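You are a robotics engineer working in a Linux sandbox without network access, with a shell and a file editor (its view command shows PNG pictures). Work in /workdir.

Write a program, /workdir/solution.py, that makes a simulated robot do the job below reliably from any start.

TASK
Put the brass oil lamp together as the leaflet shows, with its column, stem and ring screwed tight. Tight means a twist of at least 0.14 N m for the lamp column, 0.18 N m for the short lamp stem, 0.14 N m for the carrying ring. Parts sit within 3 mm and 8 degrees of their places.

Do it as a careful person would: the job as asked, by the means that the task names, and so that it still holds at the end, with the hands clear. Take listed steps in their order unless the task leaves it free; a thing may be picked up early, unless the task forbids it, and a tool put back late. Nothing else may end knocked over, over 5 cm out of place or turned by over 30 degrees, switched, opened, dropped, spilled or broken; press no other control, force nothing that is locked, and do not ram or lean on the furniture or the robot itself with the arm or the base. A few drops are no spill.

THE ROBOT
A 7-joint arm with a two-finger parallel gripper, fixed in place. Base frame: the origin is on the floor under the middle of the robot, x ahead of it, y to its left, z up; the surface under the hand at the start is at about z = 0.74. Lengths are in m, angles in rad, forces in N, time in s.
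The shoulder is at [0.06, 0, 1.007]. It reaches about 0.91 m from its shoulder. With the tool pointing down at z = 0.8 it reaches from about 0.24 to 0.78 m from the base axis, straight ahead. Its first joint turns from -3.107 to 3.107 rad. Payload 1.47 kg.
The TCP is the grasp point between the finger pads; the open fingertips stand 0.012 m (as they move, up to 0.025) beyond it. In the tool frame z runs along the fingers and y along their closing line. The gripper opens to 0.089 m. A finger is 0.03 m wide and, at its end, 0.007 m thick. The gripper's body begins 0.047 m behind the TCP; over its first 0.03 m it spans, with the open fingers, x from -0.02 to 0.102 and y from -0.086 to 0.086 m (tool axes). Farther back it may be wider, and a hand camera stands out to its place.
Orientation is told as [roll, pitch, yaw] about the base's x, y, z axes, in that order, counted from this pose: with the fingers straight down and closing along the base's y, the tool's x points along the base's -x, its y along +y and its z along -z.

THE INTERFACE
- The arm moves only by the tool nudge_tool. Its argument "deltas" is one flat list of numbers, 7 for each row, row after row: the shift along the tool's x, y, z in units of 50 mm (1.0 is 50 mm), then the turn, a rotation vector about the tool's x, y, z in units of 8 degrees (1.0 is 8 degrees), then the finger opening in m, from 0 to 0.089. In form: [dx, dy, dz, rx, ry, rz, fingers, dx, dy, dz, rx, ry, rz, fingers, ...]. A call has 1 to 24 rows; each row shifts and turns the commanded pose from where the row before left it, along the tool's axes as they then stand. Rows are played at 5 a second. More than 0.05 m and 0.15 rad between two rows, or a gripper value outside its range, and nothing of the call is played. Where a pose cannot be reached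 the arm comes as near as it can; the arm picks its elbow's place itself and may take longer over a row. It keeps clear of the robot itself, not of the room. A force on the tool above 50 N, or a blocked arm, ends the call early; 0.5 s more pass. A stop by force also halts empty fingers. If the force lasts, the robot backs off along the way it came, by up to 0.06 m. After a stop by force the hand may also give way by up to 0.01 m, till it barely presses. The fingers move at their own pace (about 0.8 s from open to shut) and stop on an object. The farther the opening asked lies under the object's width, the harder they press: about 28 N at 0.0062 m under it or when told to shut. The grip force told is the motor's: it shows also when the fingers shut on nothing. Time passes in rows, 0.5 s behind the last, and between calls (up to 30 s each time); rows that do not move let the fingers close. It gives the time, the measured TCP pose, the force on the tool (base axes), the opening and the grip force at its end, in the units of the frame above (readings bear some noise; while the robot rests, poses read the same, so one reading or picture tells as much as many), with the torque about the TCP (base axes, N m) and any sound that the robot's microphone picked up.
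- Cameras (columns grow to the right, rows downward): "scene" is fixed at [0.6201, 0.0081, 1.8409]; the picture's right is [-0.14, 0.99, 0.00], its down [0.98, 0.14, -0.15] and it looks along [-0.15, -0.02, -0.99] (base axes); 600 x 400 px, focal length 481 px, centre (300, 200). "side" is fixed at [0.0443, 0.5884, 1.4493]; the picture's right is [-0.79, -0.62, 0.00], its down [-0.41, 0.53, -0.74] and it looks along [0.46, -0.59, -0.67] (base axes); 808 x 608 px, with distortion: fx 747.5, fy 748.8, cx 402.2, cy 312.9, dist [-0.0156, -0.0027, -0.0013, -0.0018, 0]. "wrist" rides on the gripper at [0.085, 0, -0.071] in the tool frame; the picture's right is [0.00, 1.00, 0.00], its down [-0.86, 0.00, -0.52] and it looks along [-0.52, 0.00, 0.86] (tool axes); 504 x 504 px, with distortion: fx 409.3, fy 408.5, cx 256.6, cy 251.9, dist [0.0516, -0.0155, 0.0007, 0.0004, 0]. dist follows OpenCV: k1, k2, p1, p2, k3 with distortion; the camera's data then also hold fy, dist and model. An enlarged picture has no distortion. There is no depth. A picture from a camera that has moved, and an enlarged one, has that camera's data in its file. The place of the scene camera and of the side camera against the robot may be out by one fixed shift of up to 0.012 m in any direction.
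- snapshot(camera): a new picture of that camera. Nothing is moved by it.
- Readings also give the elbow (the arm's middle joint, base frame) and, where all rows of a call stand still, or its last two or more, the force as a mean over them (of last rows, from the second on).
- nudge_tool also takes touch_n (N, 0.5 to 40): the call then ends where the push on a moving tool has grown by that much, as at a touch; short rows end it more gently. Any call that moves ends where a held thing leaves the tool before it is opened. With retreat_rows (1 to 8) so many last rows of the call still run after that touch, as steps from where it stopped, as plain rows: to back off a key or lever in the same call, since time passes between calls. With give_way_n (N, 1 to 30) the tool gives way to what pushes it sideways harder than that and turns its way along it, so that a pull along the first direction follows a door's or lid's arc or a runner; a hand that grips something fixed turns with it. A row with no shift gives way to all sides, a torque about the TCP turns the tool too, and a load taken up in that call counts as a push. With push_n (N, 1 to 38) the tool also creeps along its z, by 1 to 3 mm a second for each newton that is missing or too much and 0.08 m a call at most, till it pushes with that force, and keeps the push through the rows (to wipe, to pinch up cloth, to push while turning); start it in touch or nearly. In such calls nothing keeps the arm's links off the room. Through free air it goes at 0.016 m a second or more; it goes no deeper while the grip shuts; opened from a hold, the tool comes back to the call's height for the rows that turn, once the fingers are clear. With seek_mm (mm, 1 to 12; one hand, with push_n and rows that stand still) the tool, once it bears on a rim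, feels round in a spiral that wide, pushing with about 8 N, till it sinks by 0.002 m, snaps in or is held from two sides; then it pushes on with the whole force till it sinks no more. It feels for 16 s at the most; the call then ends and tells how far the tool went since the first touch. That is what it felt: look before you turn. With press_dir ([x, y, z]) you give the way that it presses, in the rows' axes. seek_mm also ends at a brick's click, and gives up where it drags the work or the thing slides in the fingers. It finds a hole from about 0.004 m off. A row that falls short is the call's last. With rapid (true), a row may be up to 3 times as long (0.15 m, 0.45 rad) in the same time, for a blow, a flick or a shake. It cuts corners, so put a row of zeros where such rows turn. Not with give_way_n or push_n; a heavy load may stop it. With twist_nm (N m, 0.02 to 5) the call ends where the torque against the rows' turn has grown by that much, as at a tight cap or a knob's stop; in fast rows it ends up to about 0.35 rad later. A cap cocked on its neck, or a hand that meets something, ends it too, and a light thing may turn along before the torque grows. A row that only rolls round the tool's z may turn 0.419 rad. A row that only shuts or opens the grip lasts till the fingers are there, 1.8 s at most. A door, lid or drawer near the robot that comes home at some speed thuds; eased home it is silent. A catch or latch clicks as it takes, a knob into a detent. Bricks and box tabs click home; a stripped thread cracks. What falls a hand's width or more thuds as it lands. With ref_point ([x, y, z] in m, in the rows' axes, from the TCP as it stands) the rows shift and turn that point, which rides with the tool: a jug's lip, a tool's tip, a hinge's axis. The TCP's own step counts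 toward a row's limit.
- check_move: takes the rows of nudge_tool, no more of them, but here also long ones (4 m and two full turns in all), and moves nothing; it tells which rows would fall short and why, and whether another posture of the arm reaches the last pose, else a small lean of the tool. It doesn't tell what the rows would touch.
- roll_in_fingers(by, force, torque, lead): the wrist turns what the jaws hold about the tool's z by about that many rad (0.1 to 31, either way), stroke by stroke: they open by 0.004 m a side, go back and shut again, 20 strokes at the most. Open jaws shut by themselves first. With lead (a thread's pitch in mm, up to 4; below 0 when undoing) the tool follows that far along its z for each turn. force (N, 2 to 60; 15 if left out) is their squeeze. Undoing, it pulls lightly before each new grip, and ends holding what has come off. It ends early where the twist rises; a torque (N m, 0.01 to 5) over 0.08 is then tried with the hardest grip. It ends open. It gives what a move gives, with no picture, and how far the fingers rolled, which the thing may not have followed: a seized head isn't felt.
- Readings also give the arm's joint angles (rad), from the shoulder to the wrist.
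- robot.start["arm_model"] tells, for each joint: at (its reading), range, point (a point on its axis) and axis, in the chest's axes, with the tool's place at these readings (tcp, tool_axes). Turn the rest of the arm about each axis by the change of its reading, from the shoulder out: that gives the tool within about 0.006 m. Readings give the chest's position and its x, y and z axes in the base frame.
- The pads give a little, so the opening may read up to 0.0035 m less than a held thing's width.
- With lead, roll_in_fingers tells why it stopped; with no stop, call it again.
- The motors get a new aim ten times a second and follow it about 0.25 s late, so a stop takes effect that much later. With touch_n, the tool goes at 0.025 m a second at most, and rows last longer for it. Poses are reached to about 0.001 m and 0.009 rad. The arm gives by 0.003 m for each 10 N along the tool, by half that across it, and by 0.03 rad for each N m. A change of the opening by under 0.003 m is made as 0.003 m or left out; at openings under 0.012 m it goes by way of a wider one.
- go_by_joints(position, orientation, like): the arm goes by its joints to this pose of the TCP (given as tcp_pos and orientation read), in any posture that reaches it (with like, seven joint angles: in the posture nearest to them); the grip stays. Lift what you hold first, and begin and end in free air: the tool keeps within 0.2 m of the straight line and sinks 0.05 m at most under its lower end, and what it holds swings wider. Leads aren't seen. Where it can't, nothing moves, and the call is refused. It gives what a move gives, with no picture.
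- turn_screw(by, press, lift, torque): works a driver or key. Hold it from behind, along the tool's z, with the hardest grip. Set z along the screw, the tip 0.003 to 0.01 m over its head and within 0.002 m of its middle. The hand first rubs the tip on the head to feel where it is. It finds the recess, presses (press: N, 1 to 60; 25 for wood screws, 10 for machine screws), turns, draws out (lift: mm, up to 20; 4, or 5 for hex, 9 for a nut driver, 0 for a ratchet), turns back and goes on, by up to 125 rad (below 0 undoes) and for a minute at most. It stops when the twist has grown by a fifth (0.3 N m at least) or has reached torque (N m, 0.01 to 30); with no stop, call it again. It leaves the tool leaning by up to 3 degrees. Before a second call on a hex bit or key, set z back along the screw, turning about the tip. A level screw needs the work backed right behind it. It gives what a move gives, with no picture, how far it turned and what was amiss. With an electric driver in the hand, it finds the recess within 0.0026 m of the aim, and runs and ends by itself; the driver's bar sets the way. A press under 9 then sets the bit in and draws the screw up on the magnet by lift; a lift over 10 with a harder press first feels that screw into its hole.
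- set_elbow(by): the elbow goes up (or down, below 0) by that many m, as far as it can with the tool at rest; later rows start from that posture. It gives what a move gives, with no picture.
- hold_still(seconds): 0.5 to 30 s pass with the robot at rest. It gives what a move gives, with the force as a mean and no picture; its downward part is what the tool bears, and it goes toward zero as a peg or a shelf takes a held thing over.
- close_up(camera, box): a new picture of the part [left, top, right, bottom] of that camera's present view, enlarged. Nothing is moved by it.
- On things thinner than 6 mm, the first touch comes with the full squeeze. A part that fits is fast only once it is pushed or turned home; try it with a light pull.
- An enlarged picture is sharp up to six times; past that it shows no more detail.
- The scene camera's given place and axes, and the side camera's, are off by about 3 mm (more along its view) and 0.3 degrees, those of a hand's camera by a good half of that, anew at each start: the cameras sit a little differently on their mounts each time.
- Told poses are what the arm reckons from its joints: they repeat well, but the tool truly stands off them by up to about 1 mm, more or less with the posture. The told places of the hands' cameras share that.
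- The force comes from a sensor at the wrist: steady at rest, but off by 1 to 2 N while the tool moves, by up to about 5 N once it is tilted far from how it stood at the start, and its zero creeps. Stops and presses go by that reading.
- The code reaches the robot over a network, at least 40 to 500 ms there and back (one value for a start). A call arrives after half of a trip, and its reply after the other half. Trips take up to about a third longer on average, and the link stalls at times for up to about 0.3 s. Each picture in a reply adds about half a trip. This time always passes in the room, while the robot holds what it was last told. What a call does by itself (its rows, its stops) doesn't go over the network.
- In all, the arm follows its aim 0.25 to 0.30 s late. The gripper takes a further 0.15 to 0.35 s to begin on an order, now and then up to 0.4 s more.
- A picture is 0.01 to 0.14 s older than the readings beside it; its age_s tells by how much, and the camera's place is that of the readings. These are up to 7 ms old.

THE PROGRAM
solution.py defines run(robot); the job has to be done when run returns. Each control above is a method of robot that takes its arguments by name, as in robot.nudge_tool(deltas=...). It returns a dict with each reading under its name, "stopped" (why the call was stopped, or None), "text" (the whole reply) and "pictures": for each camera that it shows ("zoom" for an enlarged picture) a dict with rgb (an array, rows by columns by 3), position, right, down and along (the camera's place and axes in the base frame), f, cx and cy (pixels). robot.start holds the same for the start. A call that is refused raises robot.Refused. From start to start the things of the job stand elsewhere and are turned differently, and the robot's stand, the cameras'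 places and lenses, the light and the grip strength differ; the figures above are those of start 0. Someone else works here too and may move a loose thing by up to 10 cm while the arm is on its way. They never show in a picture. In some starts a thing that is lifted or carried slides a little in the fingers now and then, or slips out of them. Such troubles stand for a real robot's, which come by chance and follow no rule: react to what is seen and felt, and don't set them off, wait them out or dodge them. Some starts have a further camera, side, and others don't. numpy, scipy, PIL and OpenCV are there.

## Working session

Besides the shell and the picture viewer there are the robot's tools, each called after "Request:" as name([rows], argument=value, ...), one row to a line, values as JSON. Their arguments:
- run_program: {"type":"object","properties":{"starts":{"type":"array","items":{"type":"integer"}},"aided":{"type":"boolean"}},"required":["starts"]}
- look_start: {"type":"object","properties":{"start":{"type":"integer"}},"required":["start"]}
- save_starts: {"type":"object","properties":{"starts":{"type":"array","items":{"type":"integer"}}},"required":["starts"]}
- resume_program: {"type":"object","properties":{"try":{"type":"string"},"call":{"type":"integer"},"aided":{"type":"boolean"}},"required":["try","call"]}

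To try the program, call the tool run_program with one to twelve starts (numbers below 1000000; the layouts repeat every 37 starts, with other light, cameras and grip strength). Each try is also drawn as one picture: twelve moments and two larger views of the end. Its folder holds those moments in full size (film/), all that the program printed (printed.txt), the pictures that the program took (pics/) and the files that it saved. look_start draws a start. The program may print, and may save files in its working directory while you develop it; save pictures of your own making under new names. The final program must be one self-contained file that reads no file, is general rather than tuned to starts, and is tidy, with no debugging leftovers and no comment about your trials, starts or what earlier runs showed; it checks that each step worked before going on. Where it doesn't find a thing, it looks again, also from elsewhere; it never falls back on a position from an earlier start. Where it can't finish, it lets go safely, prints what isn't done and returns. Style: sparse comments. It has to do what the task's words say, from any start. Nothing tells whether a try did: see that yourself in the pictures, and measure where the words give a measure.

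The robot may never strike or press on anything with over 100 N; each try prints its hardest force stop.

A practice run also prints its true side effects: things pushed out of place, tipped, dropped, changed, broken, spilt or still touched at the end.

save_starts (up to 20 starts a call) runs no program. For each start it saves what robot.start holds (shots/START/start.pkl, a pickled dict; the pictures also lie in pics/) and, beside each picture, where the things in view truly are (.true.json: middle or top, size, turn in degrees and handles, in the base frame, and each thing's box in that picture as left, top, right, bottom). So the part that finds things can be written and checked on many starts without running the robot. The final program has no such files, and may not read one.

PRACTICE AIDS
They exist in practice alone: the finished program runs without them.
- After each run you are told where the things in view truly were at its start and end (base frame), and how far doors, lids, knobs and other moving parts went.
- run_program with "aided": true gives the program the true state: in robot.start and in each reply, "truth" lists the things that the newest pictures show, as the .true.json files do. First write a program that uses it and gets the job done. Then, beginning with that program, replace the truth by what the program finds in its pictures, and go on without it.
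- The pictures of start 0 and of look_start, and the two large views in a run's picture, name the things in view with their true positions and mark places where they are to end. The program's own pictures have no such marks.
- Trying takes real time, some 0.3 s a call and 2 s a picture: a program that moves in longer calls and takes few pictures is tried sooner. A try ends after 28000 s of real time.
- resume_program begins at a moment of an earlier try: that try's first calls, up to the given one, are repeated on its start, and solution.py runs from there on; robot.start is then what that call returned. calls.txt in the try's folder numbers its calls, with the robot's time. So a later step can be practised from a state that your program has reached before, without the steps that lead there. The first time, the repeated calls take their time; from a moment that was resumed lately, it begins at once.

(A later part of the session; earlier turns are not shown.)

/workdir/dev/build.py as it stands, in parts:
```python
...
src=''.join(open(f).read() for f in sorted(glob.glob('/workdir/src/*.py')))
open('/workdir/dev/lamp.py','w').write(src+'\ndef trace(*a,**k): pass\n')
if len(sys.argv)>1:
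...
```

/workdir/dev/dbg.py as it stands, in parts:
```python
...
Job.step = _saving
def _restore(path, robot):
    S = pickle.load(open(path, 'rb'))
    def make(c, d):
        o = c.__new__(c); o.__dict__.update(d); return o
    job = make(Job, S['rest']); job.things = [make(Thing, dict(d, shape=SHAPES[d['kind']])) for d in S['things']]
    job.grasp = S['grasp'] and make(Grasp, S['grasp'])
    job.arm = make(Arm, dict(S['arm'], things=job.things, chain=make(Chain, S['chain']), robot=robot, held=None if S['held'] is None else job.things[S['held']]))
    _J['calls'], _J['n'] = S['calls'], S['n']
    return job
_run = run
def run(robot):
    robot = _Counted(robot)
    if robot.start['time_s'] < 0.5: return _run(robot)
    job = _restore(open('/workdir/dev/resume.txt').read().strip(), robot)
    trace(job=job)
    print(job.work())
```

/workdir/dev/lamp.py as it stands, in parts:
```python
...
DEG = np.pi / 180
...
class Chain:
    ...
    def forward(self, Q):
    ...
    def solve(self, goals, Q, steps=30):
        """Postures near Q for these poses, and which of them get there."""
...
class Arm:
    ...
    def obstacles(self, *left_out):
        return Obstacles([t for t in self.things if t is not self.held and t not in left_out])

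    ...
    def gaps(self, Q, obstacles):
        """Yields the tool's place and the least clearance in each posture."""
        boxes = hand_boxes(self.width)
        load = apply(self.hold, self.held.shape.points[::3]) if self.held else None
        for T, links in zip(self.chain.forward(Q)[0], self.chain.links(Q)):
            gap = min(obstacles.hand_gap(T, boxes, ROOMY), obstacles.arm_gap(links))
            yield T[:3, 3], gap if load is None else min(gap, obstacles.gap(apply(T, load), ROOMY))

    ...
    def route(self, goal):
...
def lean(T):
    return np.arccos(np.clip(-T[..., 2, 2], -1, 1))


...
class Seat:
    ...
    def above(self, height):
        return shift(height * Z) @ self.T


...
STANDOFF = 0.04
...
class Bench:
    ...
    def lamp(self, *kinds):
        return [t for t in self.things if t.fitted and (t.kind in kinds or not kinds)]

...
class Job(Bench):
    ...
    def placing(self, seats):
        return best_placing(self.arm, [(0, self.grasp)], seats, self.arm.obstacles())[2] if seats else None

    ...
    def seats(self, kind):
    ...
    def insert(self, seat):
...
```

```bash
cd /workdir && cat > dev/ev.sh <<'E'
#!/bin/bash
# events of a run: ev.sh RUN
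for d in /workdir/runs/$(printf %03d $1)_*; do echo "== $d"; 
awk '/SETBACK|DROP|SOUND|SEEK|doubtful|survey|lens|put down|Not done|Error|Traceback|NOTE/ {print; next} / hold /{ if ($0 ~ /hold wick/) {a=$6;b=$7} else {a=$5;b=$6}; if (a!=b || a<0.85) print; next} / twist / { if ($4<0.9 && $4>0) print }' $d/printed.txt | sed 's/  */ /g; s/\[ /[/g; s/ \]/]/g' | cut -c1-${2:-190}; done
E
chmod +x dev/ev.sh; dev/ev.sh 24
```

```text
== /workdir/runs/024_start1
 13.5 c17 survey; missing [] #1
 54.8 c35 lens 0.9641 [0.961 0.944 0.987 0.979 0.971 0.936] [0.595 -0.159 1.974] [0.217 -0.009 0.084] [0.474 -0.225 0.74] [-0.007 0.004 -0.] [0.7 -0.983 1.085] 
 152.0 c89 twist 0.8 0.103 [0.03 0.06 -0.21] [0.3 0. 0.5] [473.5 -225. 853.4] 0.0316 -0.559 
 222.1 c135 SETBACK the fingers missed the lid 
 223.9 c137 doubtful [('lid', 0.02, array([0.378, 0.122, 0.751])), ('lid', 0.92, array([0.46 , 0.112, 0.75]))] #19
 258.3 c162 SETBACK the lid does not go in 
 298.9 c189 SETBACK the arm refused a move: it found no way there; nothing moved 
 379.6 c229 twist 0.8 0.3092 [0. 0.05 -0.04] [0.7 0.7 0.1] [473.9 -225.1 930.3] 0.0259 -0.236 
 413.5 c250 put down ring [0.429 -0.396 0.748] 
 536.9 c320 twist 0.8 0.118 [0.07 0.01 -0.18] [0.5 0.1 0.1] [473.3 -224.9 993.3] 0.0076 -0.356 
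 676.5 c424 SETBACK no free way for the arm 
 676.5 c424 SETBACK no free way for the arm 
 676.5 c424 SETBACK no free way for the arm 
 676.5 c424 SETBACK no free way for the arm 
 685.7 c428 put down wick holder [0.537 -0.058 0.758] 
== /workdir/runs/024_start2
 12.9 c17 survey; missing [] #1
 50.4 c35 lens 0.9668 [0.965 0.955 0.991 0.98 0.968 0.939] [0.575 -2.495 -2.466] [-0.226 -0.249 0.048] [0.527 -0.218 0.74] [0.011 -0.005 0.] [0.239 1.119 0.83] 
 152.7 c89 twist 0.8 0.342 [0.02 -0.05 -0.23] [0.6 0.1 0.5] [528.4 -218.6 852.6] 0.0308 0.099 
 234.5 c146 SETBACK the lid does not go in 
 245.6 c156 SEEK 19.54 [0.908 -0.106 -19.522] 
 251.4 c160 SETBACK the lid does not go in 
 266.8 c173 SETBACK the lid does not go in 
 282.8 c186 SETBACK the lid does not go in 
 291.1 c191 put down lid [0.48 -0.022 0.75] 
 328.9 c219 SETBACK the lid does not go in 
 451.2 c291 twist 0.8 0.186 [0.02 -0.12 -0.17] [-0.8 0.1 0.2] [527.7 -218.1 929.8] 0.026 -0.147 
 477.6 c311 SOUND rce: [0.6, 0.5, -7.6]
 477.6 c311 DROP time_s: 477.6
 477.6 c311 SETBACK the ring slipped out of the fingers 
 486.4 c322 survey; missing [] #52
 510.7 c334 hold ring 0.4497 0.9288 [1.054 0.719 1.283] [0.311 -42.419 -0.655] 0.0648 #55
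 521.0 c339 put down ring [0.476 -0.051 0.753] 
 635.3 c404 twist 0.8 0.115 [0.08 -0.17 -0.14] [-1.3 -0.4 -0.3] [528.1 -217.9 993.6] 0.0076 -0.318 
 787.2 c517 SEEK -2.349 [1.034 0.47 2.362] 
 827.4 c546 SEEK -1.291 [-1.336 0.381 1.531] 
 856.9 c567 hold shade 0.7594 0.9865 [0.493 -0.074 9.438] [0.012 -2.812 0.054] 0.002 #101
 856.9 c567 SETBACK the shade has shifted in the fingers 
== /workdir/runs/024_start3
 13.2 c17 survey; missing [] #1
 47.7 c35 lens 0.9626 [0.973 0.962 0.973 0.972 0.954 0.944] [-0.646 -1.336 -1.885] [0.051 -0.026 -0.017] [0.54 0.274 0.74] [0.007 0. 0.] [-1.062 0.452 0.941] 
 142.4 c87 twist 0.8 0.075 [-0.03 -0.03 -0.04] [-0.5 0.5 0.2] [540.7 273.7 852.7] 0.0308 0.038 
 244.7 c160 SETBACK the arm refused a move: it found no way there; nothing moved 
 324.9 c203 twist 0.8 0.07999 [-0.02 -0.03 -0.16] [-0.5 1.1 0.4] [540.3 273.4 929.5] 0.0261 0.028 
 360.0 c227 put down ring [0.473 0.476 0.752] 
 473.6 c292 twist 0.8 0.371 [-0.03 0. -0.17] [-0.4 0.6 0.1] [540.9 273.8 993.3] 0.0074 0.019 
 601.3 c396 SETBACK the arm refused a move: it found no way there; nothing moved 
 602.6 c397 SETBACK the arm refused a move: it found no way there; nothing moved 
 604.0 c398 SETBACK the arm refused a move: it found no way there; nothing moved 
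 605.4 c399 SETBACK the arm refused a move: it found no way there; nothing moved 
 615.6 c403 put down wick holder [0.485 0.425 0.747] 
 622.5 c409 doubtful [('wick holder', 0.57, array([0.485, 0.425, 0.747])), ('wick holder', 0.92, array([0.478, 0.426, 0.748]))] #65
```

View /workdir/runs/024_start2/film.png

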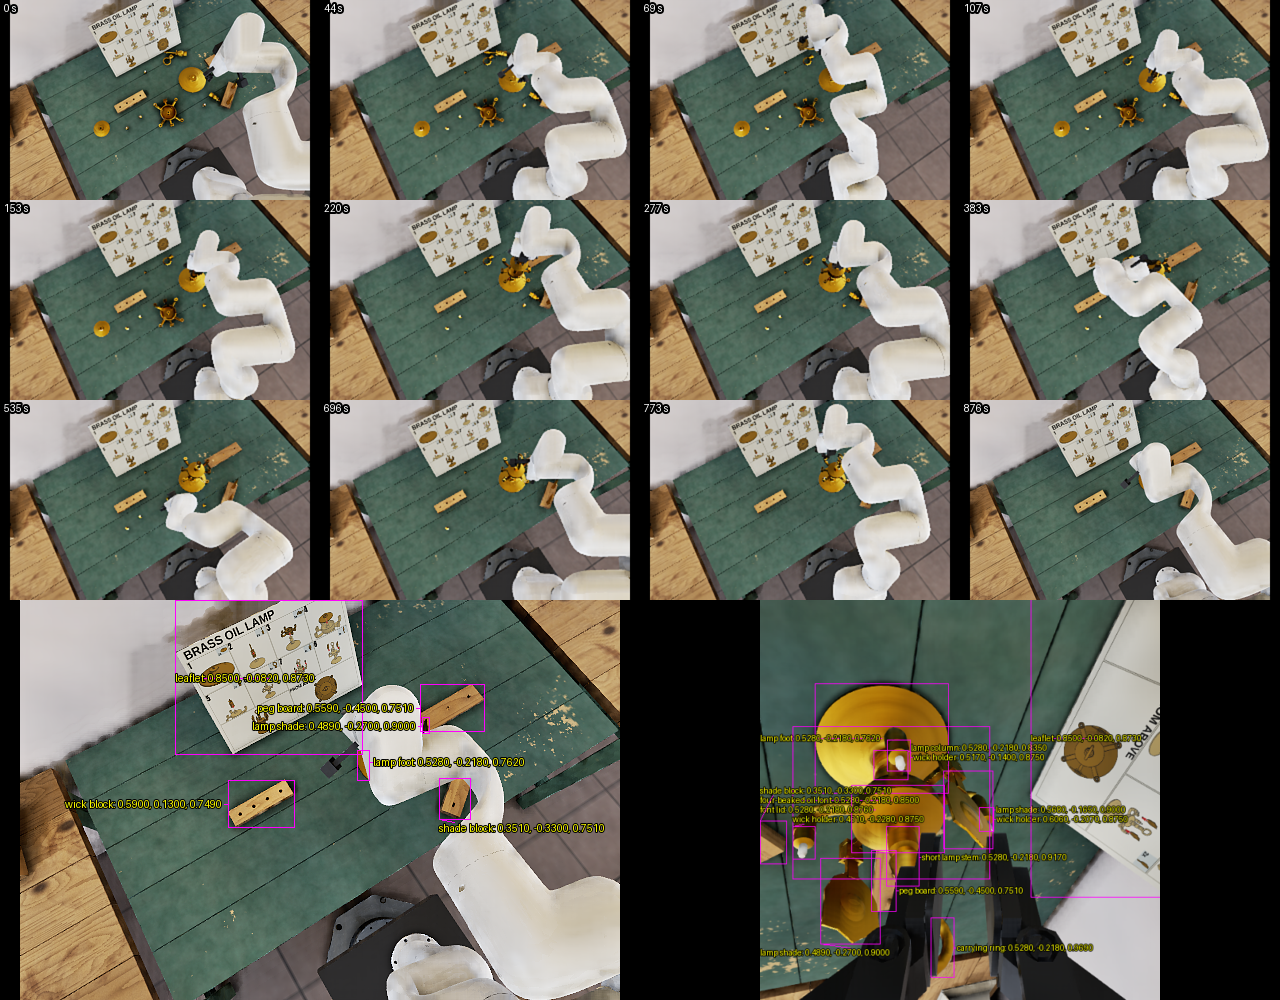

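```bash
cd /workdir && cat > dev/log.sh <<'E'
#!/bin/bash
# usage: log.sh run start [from-time] [to-time]
d=$(ls -d /workdir/runs/$(printf %03d $1)_start$2* | head -1); awk -v a=${3:-0} -v b=${4:-1e9} '($1+0>=a && $1+0<=b) || $1+0==0' $d/printed.txt | grep -v -- ' -- $' | grep -v 'stopped: stopped in row .*\(force on the tool changed\|torque grew\)' | sed 's/  */ /g; s/\[ /[/g; s/ \]/]/g' | cut -c1-200
E
dev/log.sh 24 1 100 153 | grep -v "^[a-z]"; echo; dev/log.sh 24 1 200 380| grep -v "^[a-z]"; grep -A14 DROP runs/024_start2/printed.txt | cut -c1-400;  grep -A8 SOUND runs/024_start2/printed.txt | cut -c1-400 | head -9
```

```text
 107.1 c68 twist 5.498 5.501 [0.03 0.06 0.03] [-0.6 0.4 2.4] [474.4 -225.1 855.6] 0.0316 2.719 
 119.4 c73 twist 5.512 5.516 [0.08 0.01 0.03] [1.7 1.9 2.2] [474.5 -225.3 854.9] 0.0316 2.714 
 131.9 c78 twist 5.523 5.531 [-0.02 0.05 0.02] [-0.3 0.9 2.4] [474.2 -225.1 853.1] 0.0316 2.721 
 142.6 c83 twist 5.507 2.083 [0.03 0. -0.19] [0.6 -0.2 1.] [473.4 -225.2 853.7] 0.0316 -0.656 
 152.0 c89 twist 0.8 0.103 [0.03 0.06 -0.21] [0.3 0. 0.5] [473.5 -225. 853.4] 0.0316 -0.559 

 203.8 c124 track 0.7724 [-0.105 0.483 0.] 
 203.8 c124 font turned 0.8695 -0.6232 0 
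 203.8 c124 sits font 0.9162 [0.237 0.381 0.153] [-0.008 0.056 -0.016] #16
 207.6 c127 locate lid 0.9304 [0.378 0.122 0.751] 0.1029 #17
 207.6 c127 plan lid 1.064 1 
 212.2 c130 pick lid 0.9538 [-0.04 -0.013 -0.189] lean 10.05 [-0.004 0.008] 0.024 [0.258 -0.077 0.03 2.566 0.183 0.782 -2.464] #18
 218.4 c133 shut 0 22.4 [-0.4 -0.1 -0.2] [0.312 -0.025 -0.199] 
 222.1 c135 SETBACK the fingers missed the lid 
 223.9 c137 doubtful [('lid', 0.02, array([0.378, 0.122, 0.751])), ('lid', 0.92, array([0.46 , 0.112, 0.75]))] #19
 225.9 c140 locate lid 0.9654 [0.46 0.113 0.751] 0.04906 #20
 225.9 c140 plan lid 0.6567 0 
 229.9 c143 pick lid 0.9714 [0.016 -0.063 0.123] lean 0.1794 [0. 0.008] 0.024 [0.164 0.059 0.11 2.431 -0.003 0.653 -2.602] #21
 235.7 c146 shut 0.024 27.5 [-0.2 -0.6 0.] [0.051 0.568 0.043] 
 237.7 c148 hold lid 0.9479 0.9479 [-0.063 0.146 -0.102] [-0.005 0.024 0.] 0.024 #22
 241.8 c152 hold lid 0.956 0.956 [-0.074 -0.014 0.041] [0.032 0.011 0.] 0.024 #23
 245.1 c155 hold lid 0.9426 0.9426 [-0.01 0.013 -0.007] [0.021 0.009 -0.] 0.024 #24
 245.1 c155 target 0.8922 [0.124 0.938 0.216] [-0.001 0.004 0.001] [-0.145 0.031 -0.354 2.079 0.007 1.035 -2.597] #25
 252.3 c158 sink 0.015 20.61 [0.2 -0.3 0.3] [0.05 0.04 -0.01] 
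 253.6 c159 sink 0.02261 20.61 [-0.1 0. 0.3] [0.04 0.05 -0.01] 
 255.0 c160 sink 0.02261 20.61 [-0.1 -0.1 0.3] [0.05 0.05 -0.01] 
 256.3 c161 sink 0.02261 20.61 [-0.1 -0.1 0.4] [0.05 0.06 -0.01] 
 258.3 c162 SETBACK the lid does not go in 
 259.6 c165 hold lid 0.9573 0.9573 [0.002 -0.007 -0.001] [0.011 0.009 0.001] 0.024 #26
 261.9 c168 hold lid 0.9407 0.9407 [-0.005 0.01 -0.002] [0.021 0.017 0.] 0.024 #27
 261.9 c168 target 0.8761 [-0.039 0.863 0.493] [-0.001 0.003 0.001] [-0.152 0.03 -0.347 2.079 0.007 1.031 -2.597] #28
 268.7 c171 sink 0.015 18.33 [0.6 -0.6 -0.8] [0.05 0.03 -0.01] 
 271.2 c172 sink 0.02033 0.1346 [-1.1 0.3 3.9] [0.09 0.08 0.] 
 276.8 c177 track 0.7721 [-0.406 0.718 0.] 
 276.8 c177 font turned 0.8442 0.03776 0 
 276.8 c177 sits lid 0.9246 [-0.038 0.055 -0.026] [0.207 0.106 0.] #29
 281.7 c180 locate stem 1 [0.552 -0.571 0.766] 86.33 #30
 281.7 c180 plan stem 4.184 13 
 288.6 c183 pick stem 0.9972 [-0.032 -0.034 0.517] lean 27.96 [-0.011 0.005] 0.027 [-1.087 0.918 0.188 1.196 0.367 0.803 -1.616] #31
 294.6 c186 shut 0.0267 27.8 [1.2 0. 1.] [-0.581 0.435 0.068] 
 296.5 c188 hold stem 0.9204 0.9204 [-0.231 0.087 0.084] [-0.151 -0.071 0.261] 0.0267 #32
 298.9 c189 SETBACK the arm refused a move: it found no way there; nothing moved 
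 304.4 c193 hold stem 0.8914 0.8914 [-0.115 -0.003 0.1] [0.005 -0.212 -0.003] 0.0267 #33
 306.9 c196 hold stem 0.8978 0.8978 [-0.164 -0.017 0.148] [0.013 -0.134 -0.022] 0.0267 #34
 306.9 c196 target 0.7945 [0.329 -0.03 0.865] [0. 0. -0.001] [-0.803 0.806 -0.028 1.15 0.581 2.072 0.599] #35
 313.5 c199 sink 0.01225 0.007975 [-0.6 -0.5 1.4] [-0.15 -0.05 -0.08] 
 333.4 c208 twist 5.493 5.494 [0.05 0.01 0.] [-0.1 -0.2 -0.2] [474.5 -225.2 934.2] 0.0265 2.796 
 345.1 c213 twist 5.596 5.599 [0.04 -0.04 0.] [2.1 1.4 2.2] [474. -225.2 932.8] 0.0265 2.794 
 357.9 c218 twist 5.598 5.604 [0.05 0.02 0.01] [-0.1 0.2 2.7] [473.8 -225.3 930.8] 0.0267 2.803 
 368.4 c223 twist 5.601 2.249 [0.08 0.05 -0.01] [0.9 -0.9 0.3] [473.9 -225.3 930.4] 0.0259 -0.553 
 379.6 c229 twist 0.8 0.3092 [0. 0.05 -0.04] [0.7 0.7 0.1] [473.9 -225.1 930.3] 0.0259 -0.236 
 477.6 c311 DROP time_s: 477.6
tcp_pos: [0.7179, -0.1709, 0.912]
orientation: [-0.112, 0.213, 1.812]
ft_force: [0.6, 0.5, -7.6]
wrist_torque: [-0.2, -0.09, -0.03]
grip_width: 0.0168
grip_force: 2.1
joint angles: [-0.136, 0.625, -0.11, 1.391, -0.094, 0.935, 1.15]
elbow: [0.271, -0.0338, 1.214]
chest position: [0.0008, -0.0003, 1.007]
chest axes: [[1.0, 0.0, -0.0012], [0.0, 1.0, 0.0002], [0.0012, -0.0002, 1.0]]
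heard: thud
stopped: the held thing left the tool; the commanded pose is now the measured one 
 477.6 c311 SETBACK the ring slipped out of the fingers 
 477.6 c311 -- 
 477.6 c311 SOUND rce: [0.6, 0.5, -7.6]
wrist_torque: [-0.2, -0.09, -0.03]
grip_width: 0.0168
grip_force: 2.1
joint angles: [-0.136, 0.625, -0.11, 1.391, -0.094, 0.935, 1.15]
elbow: [0.271, -0.0338, 1.214]
chest position: [0.0008, -0.0003, 1.007]
chest axes: [[1.0, 0.0, -0.0012], [0.0, 1.0, 0.0002], [0.0012, -0.0002, 1.0]]
heard: thud
```

```bash
cd /workdir && for s in 1 2 3; do echo == $s; grep -h "twist\|font turned" runs/024_start$s/printed.txt | sed 's/  */ /g; s/\[ /[/g; s/ \]/]/g' | cut -c1-120 | head -32; done; grep -B3 -A1 "sink 0.02261" runs/024_start1/printed.txt | cut -c1-220; dev/log.sh 24 2 215 360 | grep -v "^[a-z]" | grep -v hold
```

```text
== 1
 107.1 c68 twist 5.498 5.501 [0.03 0.06 0.03] [-0.6 0.4 2.4] [474.4 -225.1 855.6] 0.0316 2.719 
 119.4 c73 twist 5.512 5.516 [0.08 0.01 0.03] [1.7 1.9 2.2] [474.5 -225.3 854.9] 0.0316 2.714 
 131.9 c78 twist 5.523 5.531 [-0.02 0.05 0.02] [-0.3 0.9 2.4] [474.2 -225.1 853.1] 0.0316 2.721 
 142.6 c83 twist 5.507 2.083 [0.03 0. -0.19] [0.6 -0.2 1.] [473.4 -225.2 853.7] 0.0316 -0.656 
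 152.0 c89 twist 0.8 0.103 [0.03 0.06 -0.21] [0.3 0. 0.5] [473.5 -225. 853.4] 0.0316 -0.559 
 203.8 c124 font turned 0.8695 -0.6232 0 
 276.8 c177 font turned 0.8442 0.03776 0 
 333.4 c208 twist 5.493 5.494 [0.05 0.01 0.] [-0.1 -0.2 -0.2] [474.5 -225.2 934.2] 0.0265 2.796 
 345.1 c213 twist 5.596 5.599 [0.04 -0.04 0.] [2.1 1.4 2.2] [474. -225.2 932.8] 0.0265 2.794 
 357.9 c218 twist 5.598 5.604 [0.05 0.02 0.01] [-0.1 0.2 2.7] [473.8 -225.3 930.8] 0.0267 2.803 
 368.4 c223 twist 5.601 2.249 [0.08 0.05 -0.01] [0.9 -0.9 0.3] [473.9 -225.3 930.4] 0.0259 -0.553 
 379.6 c229 twist 0.8 0.3092 [0. 0.05 -0.04] [0.7 0.7 0.1] [473.9 -225.1 930.3] 0.0259 -0.236 
 386.5 c235 font turned 0.8619 -7.28 0 
 472.0 c289 twist 3.03 3.03 [-0.08 0.18 0.01] [-1.9 -1.5 0.2] [473.4 -224.7 996.8] 0.0076 2.796 
 481.8 c294 twist 3.146 3.144 [-0.04 -0.05 0.] [-3.9 -1.7 0.8] [473.5 -224.9 996.3] 0.0076 2.8 
 492.5 c299 twist 3.139 3.135 [0.11 0.01 0.01] [-1.5 -1.6 0.2] [473.5 -225. 995.2] 0.0076 2.796 
 503.3 c304 twist 3.146 3.141 [-0.02 0.2 0.01] [-1.5 -2.8 0.2] [473.7 -224.9 994.9] 0.0076 2.8 
 514.3 c309 twist 3.14 3.141 [0.19 0.18 0.02] [-2.6 -1.7 0.6] [473.2 -224.7 993.9] 0.0076 2.806 
 524.8 c314 twist 3.14 3.01 [0.05 0.04 -0.17] [-0.2 -1.4 0.] [473.8 -225.1 993.4] 0.0076 2.672 
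 536.9 c320 twist 0.8 0.118 [0.07 0.01 -0.18] [0.5 0.1 0.1] [473.3 -224.9 993.3] 0.0076 -0.356 
 543.6 c326 font turned 0.9141 0.04417 0 
 582.7 c354 font turned 0.9153 -0.09651 0 
 618.2 c382 font turned 0.8399 0.04526 0 
 655.7 c411 font turned 0.8778 0.04277 0 
 724.2 c456 font turned 0.835 0.06788 0 
 760.5 c483 font turned 0.7875 -0.02423 0 
 804.9 c512 font turned 0.8032 0.4739 0 
== 2
 101.1 c68 twist 5.484 5.489 [0. -0.01 0.03] [-1.9 -1.8 2.5] [527.5 -218. 855.8] 0.0316 2.534 
 114.6 c73 twist 5.343 5.348 [-0.04 -0.05 0.03] [-2.2 -1.8 2.3] [526.7 -217.9 855.2] 0.0308 2.559 
 128.3 c78 twist 5.357 5.356 [-0.03 -0.03 0.01] [-2. -1.1 2.3] [526.8 -218.1 853.3] 0.0316 2.531 
 138.6 c83 twist 5.332 2.41 [-0.09 -0.04 -0.1] [1.9 -1.9 -0.2] [528.1 -218. 853.] 0.0316 -0.225 
 152.7 c89 twist 0.8 0.342 [0.02 -0.05 -0.23] [0.6 0.1 0.5] [528.4 -218.6 852.6] 0.0308 0.099 
 202.7 c122 font turned 0.8765 -0.0522 0 
 347.0 c234 font turned 0.8808 -0.04476 0 
 406.9 c270 twist 5.509 5.517 [0.01 -0.11 -0.01] [0.1 2.2 -0.3] [528.4 -218.2 931.7] 0.0264 2.737 
 418.6 c275 twist 5.526 5.534 [0. -0.05 0.02] [0.1 2.8 0.8] [527.5 -218. 931.4] 0.0264 2.735 
 431.0 c280 twist 5.517 5.518 [0.21 -0.15 0.02] [2.6 0.7 1.2] [528.1 -217.8 930.3] 0.0268 2.719 
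 441.7 c285 twist 5.521 2.426 [0.06 -0.11 -0.22] [0.1 0.2 -0.4] [527.1 -217.8 929.1] 0.026 -0.326 
 451.2 c291 twist 0.8 0.186 [0.02 -0.12 -0.17] [-0.8 0.1 0.2] [527.7 -218.1 929.8] 0.026 -0.147 
 458.5 c298 font turned 0.8671 -7.42 0 
 572.4 c373 twist 2.983 2.985 [0.06 -0.05 0.03] [0.4 2.4 1.2] [527.6 -218.1 996.6] 0.0076 2.779 
 582.4 c378 twist 3.142 3.144 [0.05 -0.13 0.03] [-1.2 0.1 2.4] [527.5 -218. 996.] 0.0076 2.78 
 592.0 c383 twist 3.14 3.14 [0.1 -0.08 0.02] [3.3 0.4 -0.2] [528.1 -217.9 994.3] 0.0076 2.786 
 602.8 c388 twist 3.144 3.15 [0.04 -0.14 0.01] [-0.3 1.3 -0.3] [527.9 -218.1 993.7] 0.0076 2.786 
 612.8 c393 twist 3.139 3.136 [0.06 -0.19 0.02] [-0.4 0. -0.5] [527.6 -217.9 992.8] 0.0076 2.775 
 623.7 c398 twist 3.149 3.057 [0.03 -0.17 -0.12] [-0.5 1.2 -0.3] [527.7 -218.1 993.] 0.0076 2.691 
 635.3 c404 twist 0.8 0.115 [0.08 -0.17 -0.14] [-1.3 -0.4 -0.3] [528.1 -217.9 993.6] 0.0076 -0.318 
 641.8 c410 font turned 0.8731 0.08637 0 
 677.2 c438 font turned 0.7866 0.3451 0 
 711.9 c467 font turned 0.8612 -0.1292 0 
 748.9 c496 font turned 0.8977 0.1519 0 
 793.3 c522 font turned 0.9028 -0.09075 0 
 832.4 c551 font turned 0.8299 -0.1707 0 
 875.0 c582 font turned 0.7922 -0.02464 0 
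== 3
 100.9 c66 twist 5.423 5.424 [-0.03 0.01 0.02] [-0.5 2.9 2.1] [539.9 273.1 856.3] 0.032 2.496 
 112.6 c71 twist 5.292 5.293 [0.02 0. 0.01] [-0.2 3. 1.4] [540.5 273.8 854.6] 0.0316 2.48 
 124.2 c76 twist 5.291 5.294 [-0.02 -0.02 -0.04] [-0.1 0.1 2.4] [540.1 273.3 852.9] 0.0316 2.496 
 134.3 c81 twist 5.292 2.606 [-0.01 -0.05 -0.2] [-0.4 2.5 0.4] [540.6 273.8 852.7] 0.0308 -0.021 
 142.4 c87 twist 0.8 0.075 [-0.03 -0.03 -0.04] [-0.5 0.5 0.2] [540.7 273.7 852.7] 0.0308 0.038 
 190.7 c122 font turned 0.85 0.0736 0 
 226.8 c148 font turned 0.8624 -0.198 0 
 282.0 c182 twist 5.455 5.457 [-0.1 -0.19 0.01] [-0.1 3.3 1.] [540.4 273.2 932.5] 0.0269 2.655 
 293.3 c187 twist 5.432 5.433 [-0.02 -0.04 0.] [-1.7 4.1 0.9] [540.8 274. 931.9] 0.0265 2.637 
 306.3 c192 twist 5.442 5.444 [0.07 -0.05 0.01] [0.1 4.3 0.4] [540.6 273.7 930.3] 0.0265 2.646 
 316.6 c197 twist 5.449 2.673 [0. -0.02 -0.21] [0.6 2.7 -0.1] [540.2 273.2 929.6] 0.0261 -0.042 
 324.9 c203 twist 0.8 0.07999 [-0.02 -0.03 -0.16] [-0.5 1.1 0.4] [540.3 273.4 929.5] 0.0261 0.028 
 332.3 c210 font turned 0.8764 -8.682 0 
 409.3 c261 twist 2.816 2.822 [0.23 -0.15 0.01] [-4.5 -0.8 0.7] [540.5 273.5 996.] 0.0074 2.758 
 419.5 c266 twist 3.119 3.122 [0.06 0.02 0.02] [0.1 2.3 -0.1] [540.8 273.8 996.2] 0.0074 2.737 
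 429.2 c271 twist 3.14 3.141 [0.02 0.09 0.01] [-1.5 -0.4 0.5] [540.4 273.6 994.4] 0.0074 2.733 
 438.7 c276 twist 3.14 3.138 [-0.04 0.03 -0.03] [-0.1 0.5 0.1] [540.4 273.4 994.8] 0.0074 2.731 
 448.3 c281 twist 3.147 3.154 [-0.03 0.06 0.] [0. 3.1 1.4] [540.7 273.5 994.6] 0.0074 2.737 
 458.6 c286 twist 3.139 3.136 [-0.03 0.03 0.03] [-0.5 1.2 0.4] [540.9 273.8 993.4] 0.0074 2.724 
 473.6 c292 twist 0.8 0.371 [-0.03 0. -0.17] [-0.4 0.6 0.1] [540.9 273.8 993.3] 0.0074 0.019 
 480.2 c298 font turned 0.918 -0.223 0 
 514.0 c326 font turned 0.8489 -0.01068 0 
 550.6 c356 font turned 0.8324 0.04063 0 
 585.1 c384 font turned 0.8924 -0.1459 0 
 653.9 c437 font turned 0.8946 0.1265 0 
 690.0 c465 font turned 0.8535 -0.001223 0 
 727.5 c493 font turned 0.8611 -0.08911 0 
 252.3 c158 stopped: stopped in row 13: the force on the tool changed by as much as was asked; the commanded po [ 0.2 -0.3  0.3] [ 0.05  0.04 -0.01] 
 252.3 c158 sink 0.015 20.61 [ 0.2 -0.3  0.3] [ 0.05  0.04 -0.01] 
 253.6 c159 stopped: stopped in row 3: the force on the tool changed by as much as was asked; the commanded pos [-0.1  0.   0.3] [ 0.04  0.05 -0.01] 
 253.6 c159 sink 0.02261 20.61 [-0.1  0.   0.3] [ 0.04  0.05 -0.01] 
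 255.0 c160 stopped: stopped in row 3: the force on the tool changed by as much as was asked; the commanded pos [-0.1 -0.1  0.3] [ 0.05  0.05 -0.01] 
 255.0 c160 sink 0.02261 20.61 [-0.1 -0.1  0.3] [ 0.05  0.05 -0.01] 
 256.3 c161 stopped: stopped in row 3: the force on the tool changed by as much as was asked; the commanded pos [-0.1 -0.1  0.4] [ 0.05  0.06 -0.01] 
 256.3 c161 sink 0.02261 20.61 [-0.1 -0.1  0.4] [ 0.05  0.06 -0.01] 
 258.3 c162 SETBACK the lid does not go in 
 215.7 c131 shut 0.024 22.7 [-0.6 -0.2 1.2] [-0.131 -0.548 0.204] 
 222.0 c139 target 0.8546 [0.771 0.07 -1.559] [-0.002 0.003 -0.] [-0.394 0.173 -0.04 1.899 0.007 1.07 0.346] #22
 228.7 c142 sink 0.015 20.07 [-0.7 0.1 1.5] [0.01 0.01 0.] 
 230.0 c143 sink 0.02207 19.97 [-0.6 0. 0.8] [0.01 -0.02 0.] 
 231.3 c144 sink 0.02197 19.97 [-0.6 0.1 0.2] [0. -0.05 0.] 
 232.6 c145 sink 0.02197 19.97 [-0.3 0.1 0.1] [-0.01 -0.01 0.] 
 234.5 c146 SETBACK the lid does not go in 
 237.5 c152 target 0.8485 [0.5 0.14 -1.401] [-0.002 0.003 -0.] [-0.389 0.161 -0.049 1.92 0.005 1.049 0.344] #25
 242.7 c155 sink 0.015 30.94 [-1.4 0.2 -0.2] [-0.01 -0.08 0.] 
 245.6 c156 stopped: stopped in row 2: it sank and bears again, or is held from two sides; the commanded pose i [-0.9 -0.7 0.] [0. -0.06 0.] 
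 245.6 c156 SEEK 19.54 [0.908 -0.106 -19.522] 
 246.9 c157 sink 0.02154 19.54 [-0.9 0. 0.2] [0. -0.07 0.01] 
 248.2 c158 sink 0.02154 19.54 [-0.6 0. 0.3] [0.01 -0.05 0.] 
 249.5 c159 sink 0.02154 19.54 [-0.8 0. 0.] [0.02 -0.07 0.01] 
 251.4 c160 SETBACK the lid does not go in 
 254.4 c166 target 0.8576 [0.705 0.174 -1.549] [-0.002 0.003 -0.] [-0.379 0.148 -0.059 1.937 0.005 1.028 0.349] #28
 261.1 c169 sink 0.015 19.93 [-1.2 0.2 1.9] [0.03 -0.05 0.] 
 262.3 c170 sink 0.02193 19.83 [-0.6 -0.1 0.6] [0.02 -0.04 0.] 
 263.6 c171 sink 0.02183 19.83 [-0.5 -0.3 0.4] [0.03 -0.06 0.01] 
 264.9 c172 sink 0.02183 19.83 [-0.3 -0.1 0.1] [0.02 -0.02 0.01] 
 266.8 c173 SETBACK the lid does not go in 
 269.8 c179 target 0.8597 [0.485 -0.055 -1.607] [-0.002 0.003 -0.] [-0.368 0.15 -0.066 1.936 -0.003 1.028 0.354] #31
 277.0 c182 sink 0.015 19.99 [-0.5 -0.1 0.3] [0. -0.04 0.01] 
 278.3 c183 sink 0.02199 19.99 [-0.6 -0.1 0.2] [0.02 -0.04 0.01] 
 279.6 c184 sink 0.02199 19.99 [-0.6 0.1 0.2] [-0.02 -0.02 0.] 
 280.9 c185 sink 0.02199 19.99 [-0.7 0. 0.3] [0.01 -0.05 0.01] 
 282.8 c186 SETBACK the lid does not go in 
 291.1 c191 put down lid [0.48 -0.022 0.75] 
 297.4 c196 locate lid 0.9592 [0.479 -0.022 0.749] 0.1026 #32
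 297.4 c196 plan lid 0.6782 0 
 300.9 c199 pick lid 0.9898 [-0.07 0.089 0.156] lean 0.1292 [0. 0.008] 0.024 [0.091 0.082 -0.143 2.409 0.024 0.656 1.749] #33
 306.6 c202 shut 0.0232 23.2 [-0.6 0.1 0.2] [0.324 -0.671 0.025] 
 316.5 c212 target 0.8594 [0.337 0.212 -1.397] [0.002 0.003 0.] [-0.387 0.173 -0.047 1.897 0. 1.075 1.658] #37
 323.1 c215 sink 0.015 19.5 [-0.7 0. 1.2] [0.02 -0.06 0.] 
 324.4 c216 sink 0.0215 19.5 [-0.5 0. 1.] [0.01 -0.05 0.] 
 325.7 c217 sink 0.0215 19.5 [-0.7 0.4 0.6] [-0.02 -0.06 0.01] 
 327.0 c218 sink 0.0215 19.5 [-0.6 0.3 0.4] [0. -0.04 0.] 
 328.9 c219 SETBACK the lid does not go in 
 332.7 c225 target 0.8295 [0.321 0.132 -1.366] [0.002 0.004 -0.] [-0.379 0.175 -0.059 1.894 0.012 1.075 1.649] #40
 339.3 c228 sink 0.015 18.39 [-0.5 0. -1.] [-0.01 -0.06 0.] 
 341.8 c229 sink 0.02039 -0.6065 [-1.9 0.8 3.1] [0.05 0. 0.01] 
 347.0 c234 track 0.7867 [0.229 0.183 -0.] 
 347.0 c234 font turned 0.8808 -0.04476 0 
 347.0 c234 sits lid 0.9147 [0.745 -0.164 -1.205] [0.162 0.032 -0.] #41
 349.7 c237 locate stem 0.9845 [0.379 -0.259 0.754] 87.92 #42
 349.7 c237 plan stem 2.133 4 
 357.0 c242 pick stem 0.9431 [-0.067 0.106 0.006] lean 8.037 [0. 0.008] 0.027 [-0.749 0.028 0.019 2.512 0.237 0.553 1.868] #43
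```

```bash
cd /workdir && cat > dev/st.py <<'E'
"""load a saved job state offline"""
import sys,glob,pickle
sys.path.insert(0,'/workdir/dev')
src=open('/workdir/dev/lamp.py').read()
exec(src)
import types
dbg=open('/workdir/dev/dbg.py').read()
_J={}
exec(dbg[dbg.index('def _restore'):dbg.index('_run = run')])
np.set_printoptions(precision=3, suppress=True, linewidth=200)
def rd(r,s): return sorted(glob.glob(f'/workdir/runs/{int(r):03d}_start{s}')+glob.glob(f'/workdir/runs/{int(r):03d}_start{s}_*'))[0]
def state(r,s,c): return _restore(f'{rd(r,s)}/state_{c}.pkl',None)
E
cat > /tmp/t1.py <<'E'
from st import *
for s,c in ((1,188),(3,159),(3,395),(3,396),(1,424)):
    try: j=state(24,s,c)
    except Exception as e: print(s,c,e); continue
    a=j.arm
    print('==',s,c,a.held and a.held.kind,a.q,a.T[:3,3])
    seat=j.placing(j.seats(a.held.kind))
    T=seat.above(seat.entry+STANDOFF)@j.grasp.G
    Q,ok=a.chain.solve([T],[seat.q]);print('goal',Q[0],T[:3,3],'lean',lean(T)/DEG, list(a.gaps([a.q,Q[0]],a.obstacles())))
    try:
        for q in a.route(Q[0]): print('  via',q,a.chain.forward(q)[0][0][:3,3])
    except Setback as e: print(e)
E
cd dev && PYTHONPATH=. python3 /tmp/t1.py; cd ..; dev/log.sh 24 3 235 260 | grep -v "^[a-z]";  dev/log.sh 24 3 585 650 | grep -v "^[a-z]"; dev/log.sh 24 1 655 720 | grep -v "^[a-z]"; sed -n '186,192p' runs/024_start1/calls.txt
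```

```text
 235.1 c154 pick stem 0.9496 [-0.007 -0.244 0.042] lean 1.738 [-0.004 0.011] 0.027 [0.576 1.138 -0.03 0.712 0.009 1.265 0.641] #25
 240.5 c157 shut 0.0265 27.2 [-0.4 0. -0.1] [0.668 0.646 -0.212] 
 242.3 c159 hold stem 0.9567 0.9567 [0.292 0.217 0.51] [0.001 0.18 -0.363] 0.0265 #26
 244.7 c160 SETBACK the arm refused a move: it found no way there; nothing moved 
 251.7 c166 hold stem 0.9429 0.9429 [0.138 -0.011 -0.084] [0.001 0.204 -0.189] 0.0265 #27
 253.5 c169 hold stem 0.9366 0.9366 [0.093 0.003 -0.098] [0.002 0.043 -0.042] 0.0265 #28
 253.5 c169 target 0.8859 [1.027 -2.053 -0.334] [0. 0. 0.001] [1.04 0.845 -0.058 1.452 -1.208 1.894 2.356] #29
 258.9 c172 sink 0.01225 1.192 [-1.3 2.5 -0.8] [-0.07 0.01 -0.05] 
 585.1 c384 track 0.892 [0.533 -0.753 -0.] 
 585.1 c384 font turned 0.8924 -0.1459 0 
 585.1 c384 sits wick holder 0.9727 [-0.97 0.092 -1.524] [-0.065 -0.198 0.] #61
 587.9 c387 locate wick holder 0.9328 [0.643 0.569 0.758] 0.08544 #62
 587.9 c387 plan wick holder 4.514 13 
 592.7 c390 pick wick holder 0.9096 [-0.042 0.086 0.832] lean 49.84 [-0.011 0.008] 0.015 [0.705 0.953 -0.03 1.293 1.347 0.494 -1.731] #63
 597.8 c393 shut 0.0148 27.8 [0.4 0.4 0.2] [-0.877 0.553 -1.071] 
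 599.6 c395 hold wick holder 0.9852 0.9852 [-0.098 0.09 0.523] [-0.073 -0.118 -0.087] 0.0148 #64
 601.3 c396 SETBACK the arm refused a move: it found no way there; nothing moved 
 602.6 c397 SETBACK the arm refused a move: it found no way there; nothing moved 
 604.0 c398 SETBACK the arm refused a move: it found no way there; nothing moved 
 605.4 c399 SETBACK the arm refused a move: it found no way there; nothing moved 
 615.6 c403 put down wick holder [0.485 0.425 0.747] 
 622.5 c409 doubtful [('wick holder', 0.57, array([0.485, 0.425, 0.747])), ('wick holder', 0.92, array([0.478, 0.426, 0.748]))] #65
 622.5 c410 locate wick holder 0.9817 [0.478 0.426 0.748] 90.31 #66
 622.5 c410 plan wick holder 3.096 13 
 628.0 c415 pick wick holder 0.9382 [0.011 -0.093 -0.005] lean 0.365 [-0.011 0.005] 0.015 [0.764 0.55 0.051 1.733 -0.037 0.852 -2.553] #67
 633.3 c418 shut 0.0148 27.3 [0.2 0.2 0.3] [0.346 0.129 -0.376] 
 635.1 c420 hold wick holder 0.9313 0.9313 [-0.318 0.213 0.668] [0.001 0.239 -0.051] 0.0148 #68
 641.7 c426 hold wick holder 0.9453 0.9453 [-0.301 0.049 0.316] [0.002 -0.039 -0.022] 0.0148 #69
 643.5 c429 hold wick holder 0.9527 0.9527 [-0.251 -0.002 0.199] [0.001 -0.122 -0.004] 0.0148 #70
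 643.5 c429 target 0.912 [0.16 0.886 -0.296] [0.036 0.02 0.002] [-0.14 0.836 0.063 1.539 1.058 1.962 -2.459] #71
 649.6 c432 sink 0.015 -0.009965 [-0.2 0.1 3.1] [-0.04 -0.04 0.1] 
 655.7 c411 track 0.8768 [0.142 1.117 0.] 
 655.7 c411 font turned 0.8778 0.04277 0 
 655.7 c411 sits wick holder 0.8079 [-0.006 -0.959 -0.096] [0.195 0.054 -0.] #67
 661.1 c415 locate wick holder 0.9123 [0.741 0.182 0.759] 0.04049 #68
 661.1 c415 plan wick holder 2.096 13 
 668.0 c419 pick wick holder 0.8817 [0.096 0.048 0.275] lean 0.1272 [0. 0.008] 0.015 [0.29 1.044 -0.058 0.848 0.051 1.25 1.288] #69
 674.6 c422 shut 0.0149 27.9 [0.2 -0.2 0.3] [-0.374 -1.05 0.4] 
 676.5 c424 hold wick holder 0.945 0.945 [-0.141 0.102 0.068] [0.2 -0.04 -0.001] 0.0149 #70
 676.5 c424 SETBACK no free way for the arm 
 676.5 c424 SETBACK no free way for the arm 
 676.5 c424 SETBACK no free way for the arm 
 676.5 c424 SETBACK no free way for the arm 
 685.7 c428 put down wick holder [0.537 -0.058 0.758] 
 691.1 c433 locate wick holder 0.9185 [0.537 -0.058 0.759] 0.0473 #71
 691.1 c433 plan wick holder 1.339 13 
 695.1 c436 pick wick holder 0.9252 [-0.101 0.023 0.799] lean 0.03874 [0.004 0.008] 0.015 [-0.112 0.236 0. 2.18 -0.003 0.728 1.461] #72
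 700.9 c439 shut 0.0149 27.8 [0.5 0. 0.5] [-0.839 0.308 -0.695] 
 702.8 c441 hold wick holder 0.9771 0.9771 [-0.064 0.142 0.312] [-0.093 -0.051 0.] 0.0149 #73
 710.0 c445 hold wick holder 0.9632 0.9632 [-0.051 -0.003 0.013] [0.028 0.04 0.001] 0.0149 #74
 712.3 c448 hold wick holder 0.9626 0.9626 [0.03 -0.01 -0.037] [-0.054 0.079 0.001] 0.0149 #75
 712.3 c448 target 0.8584 [0.713 0.955 0.433] [-0.039 0.094 0.033] [-0.538 -0.136 -0.063 2.342 -0.009 0.934 1.81] #76
 719.2 c451 sink 0.015 0.3723 [0.6 -0.3 0.5] [0.06 0.06 0.] 
186 294.6 s nudge_tool
187 296.5 s nudge_tool
188 296.7 s close_up
189 298.9 s go_by_joints
190 302.2 s go_by_joints
191 304.4 s go_by_joints
192 304.6 s close_upTraceback (most recent call last):
  File "/tmp/t1.py", line 1, in <module>
    from st import *
  File "/workdir/dev/st.py", line 5, in <module>
    exec(src)
    ~~~~^^^^^
  File "<string>", line 4, in <module>
ModuleNotFoundError: No module named 'cv2'
```

```bash
cd /workdir/dev && echo $PYTHONPATH; mkdir -p tmp; cp /tmp/t1.py t1.py; python3 t1.py
```

```text
== 1 188 stem [-1.051  0.981  0.187  1.098  0.353  0.819 -1.576] [ 0.557 -0.564  0.828]
goal [-0.822  0.788 -0.001  1.108  0.587  2.125  0.647] [ 0.478 -0.248  0.964] lean 59.776140345780746 [(array([ 0.557, -0.565,  0.828]), np.float64(0.03)), (array([ 0.478, -0.248,  0.964]), np.float64(0.03))]
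  via [-1.051  0.861  0.187  1.098  0.353  0.819 -1.576] [ 0.565 -0.579  0.918]
  via [-0.822  0.668 -0.001  1.108  0.587  2.125  0.647] [ 0.479 -0.249  1.02 ]
  via [-0.822  0.788 -0.001  1.108  0.587  2.125  0.647] [ 0.478 -0.248  0.964]
== 3 159 stem [ 0.578  1.145 -0.031  0.733  0.005  1.23   0.646] [0.673 0.382 0.807]
goal [ 1.039  0.791 -0.052  1.467 -1.229  1.913  2.317] [0.533 0.286 0.968] lean 90.06498441193824 [(array([0.673, 0.383, 0.807]), np.float64(0.03)), (array([0.533, 0.286, 0.968]), np.float64(0.03))]
  via [ 0.578  0.895 -0.031  0.733  0.005  1.23   0.646] [0.695 0.398 0.992]
  via [ 1.039  0.541 -0.052  1.467 -1.229  1.913  2.317] [0.53  0.281 1.089]
  via [ 1.039  0.791 -0.052  1.467 -1.229  1.913  2.317] [0.533 0.286 0.968]
== 3 395 wick holder [ 0.754  1.061 -0.066  1.105  1.243  0.511 -1.559] [0.64  0.564 0.819]
goal [ 0.828  0.011 -0.     2.5    1.404 -0.537 -0.857] [0.502 0.202 0.947] lean 49.88939524466852 [(array([0.639, 0.564, 0.818]), np.float64(0.03)), (array([0.502, 0.202, 0.947]), np.float64(0.03))]
  via [ 0.754  0.611 -0.066  1.105  1.243  0.511 -1.559] [0.641 0.565 1.189]
  via [ 0.828 -0.439 -0.     2.5    1.404 -0.537 -0.857] [0.489 0.189 1.148]
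  via [ 0.828  0.011 -0.     2.5    1.404 -0.537 -0.857] [0.502 0.202 0.947]
== 3 396 wick holder [ 0.707  0.607  0.012  1.112  1.183  0.483 -1.538] [0.641 0.565 1.189]
goal [ 0.828  0.011 -0.     2.5    1.404 -0.537 -0.857] [0.502 0.202 0.947] lean 49.88939524466852 [(array([0.642, 0.564, 1.189]), np.float64(0.03)), (array([0.502, 0.202, 0.947]), np.float64(0.03))]
  via [ 0.707  0.357  0.012  1.112  1.183  0.483 -1.538] [0.588 0.518 1.383]
  via [ 0.828 -0.239 -0.     2.5    1.404 -0.537 -0.857] [0.503 0.203 1.06 ]
  via [ 0.828  0.011 -0.     2.5    1.404 -0.537 -0.857] [0.502 0.202 0.947]
== 1 424 wick holder [ 0.265  1.044 -0.01   0.876  0.009  1.222  1.309] [0.741 0.181 0.818]
goal [-0.611 -0.168 -0.     2.285 -0.     1.03   1.625] [ 0.396 -0.236  0.946] lean 0.26873666375814725 [(array([0.74 , 0.181, 0.818]), np.float64(0.02063526094814812)), (array([ 0.396, -0.236,  0.946]), np.float64(0.017233929233928507))]
no free way for the arm
```

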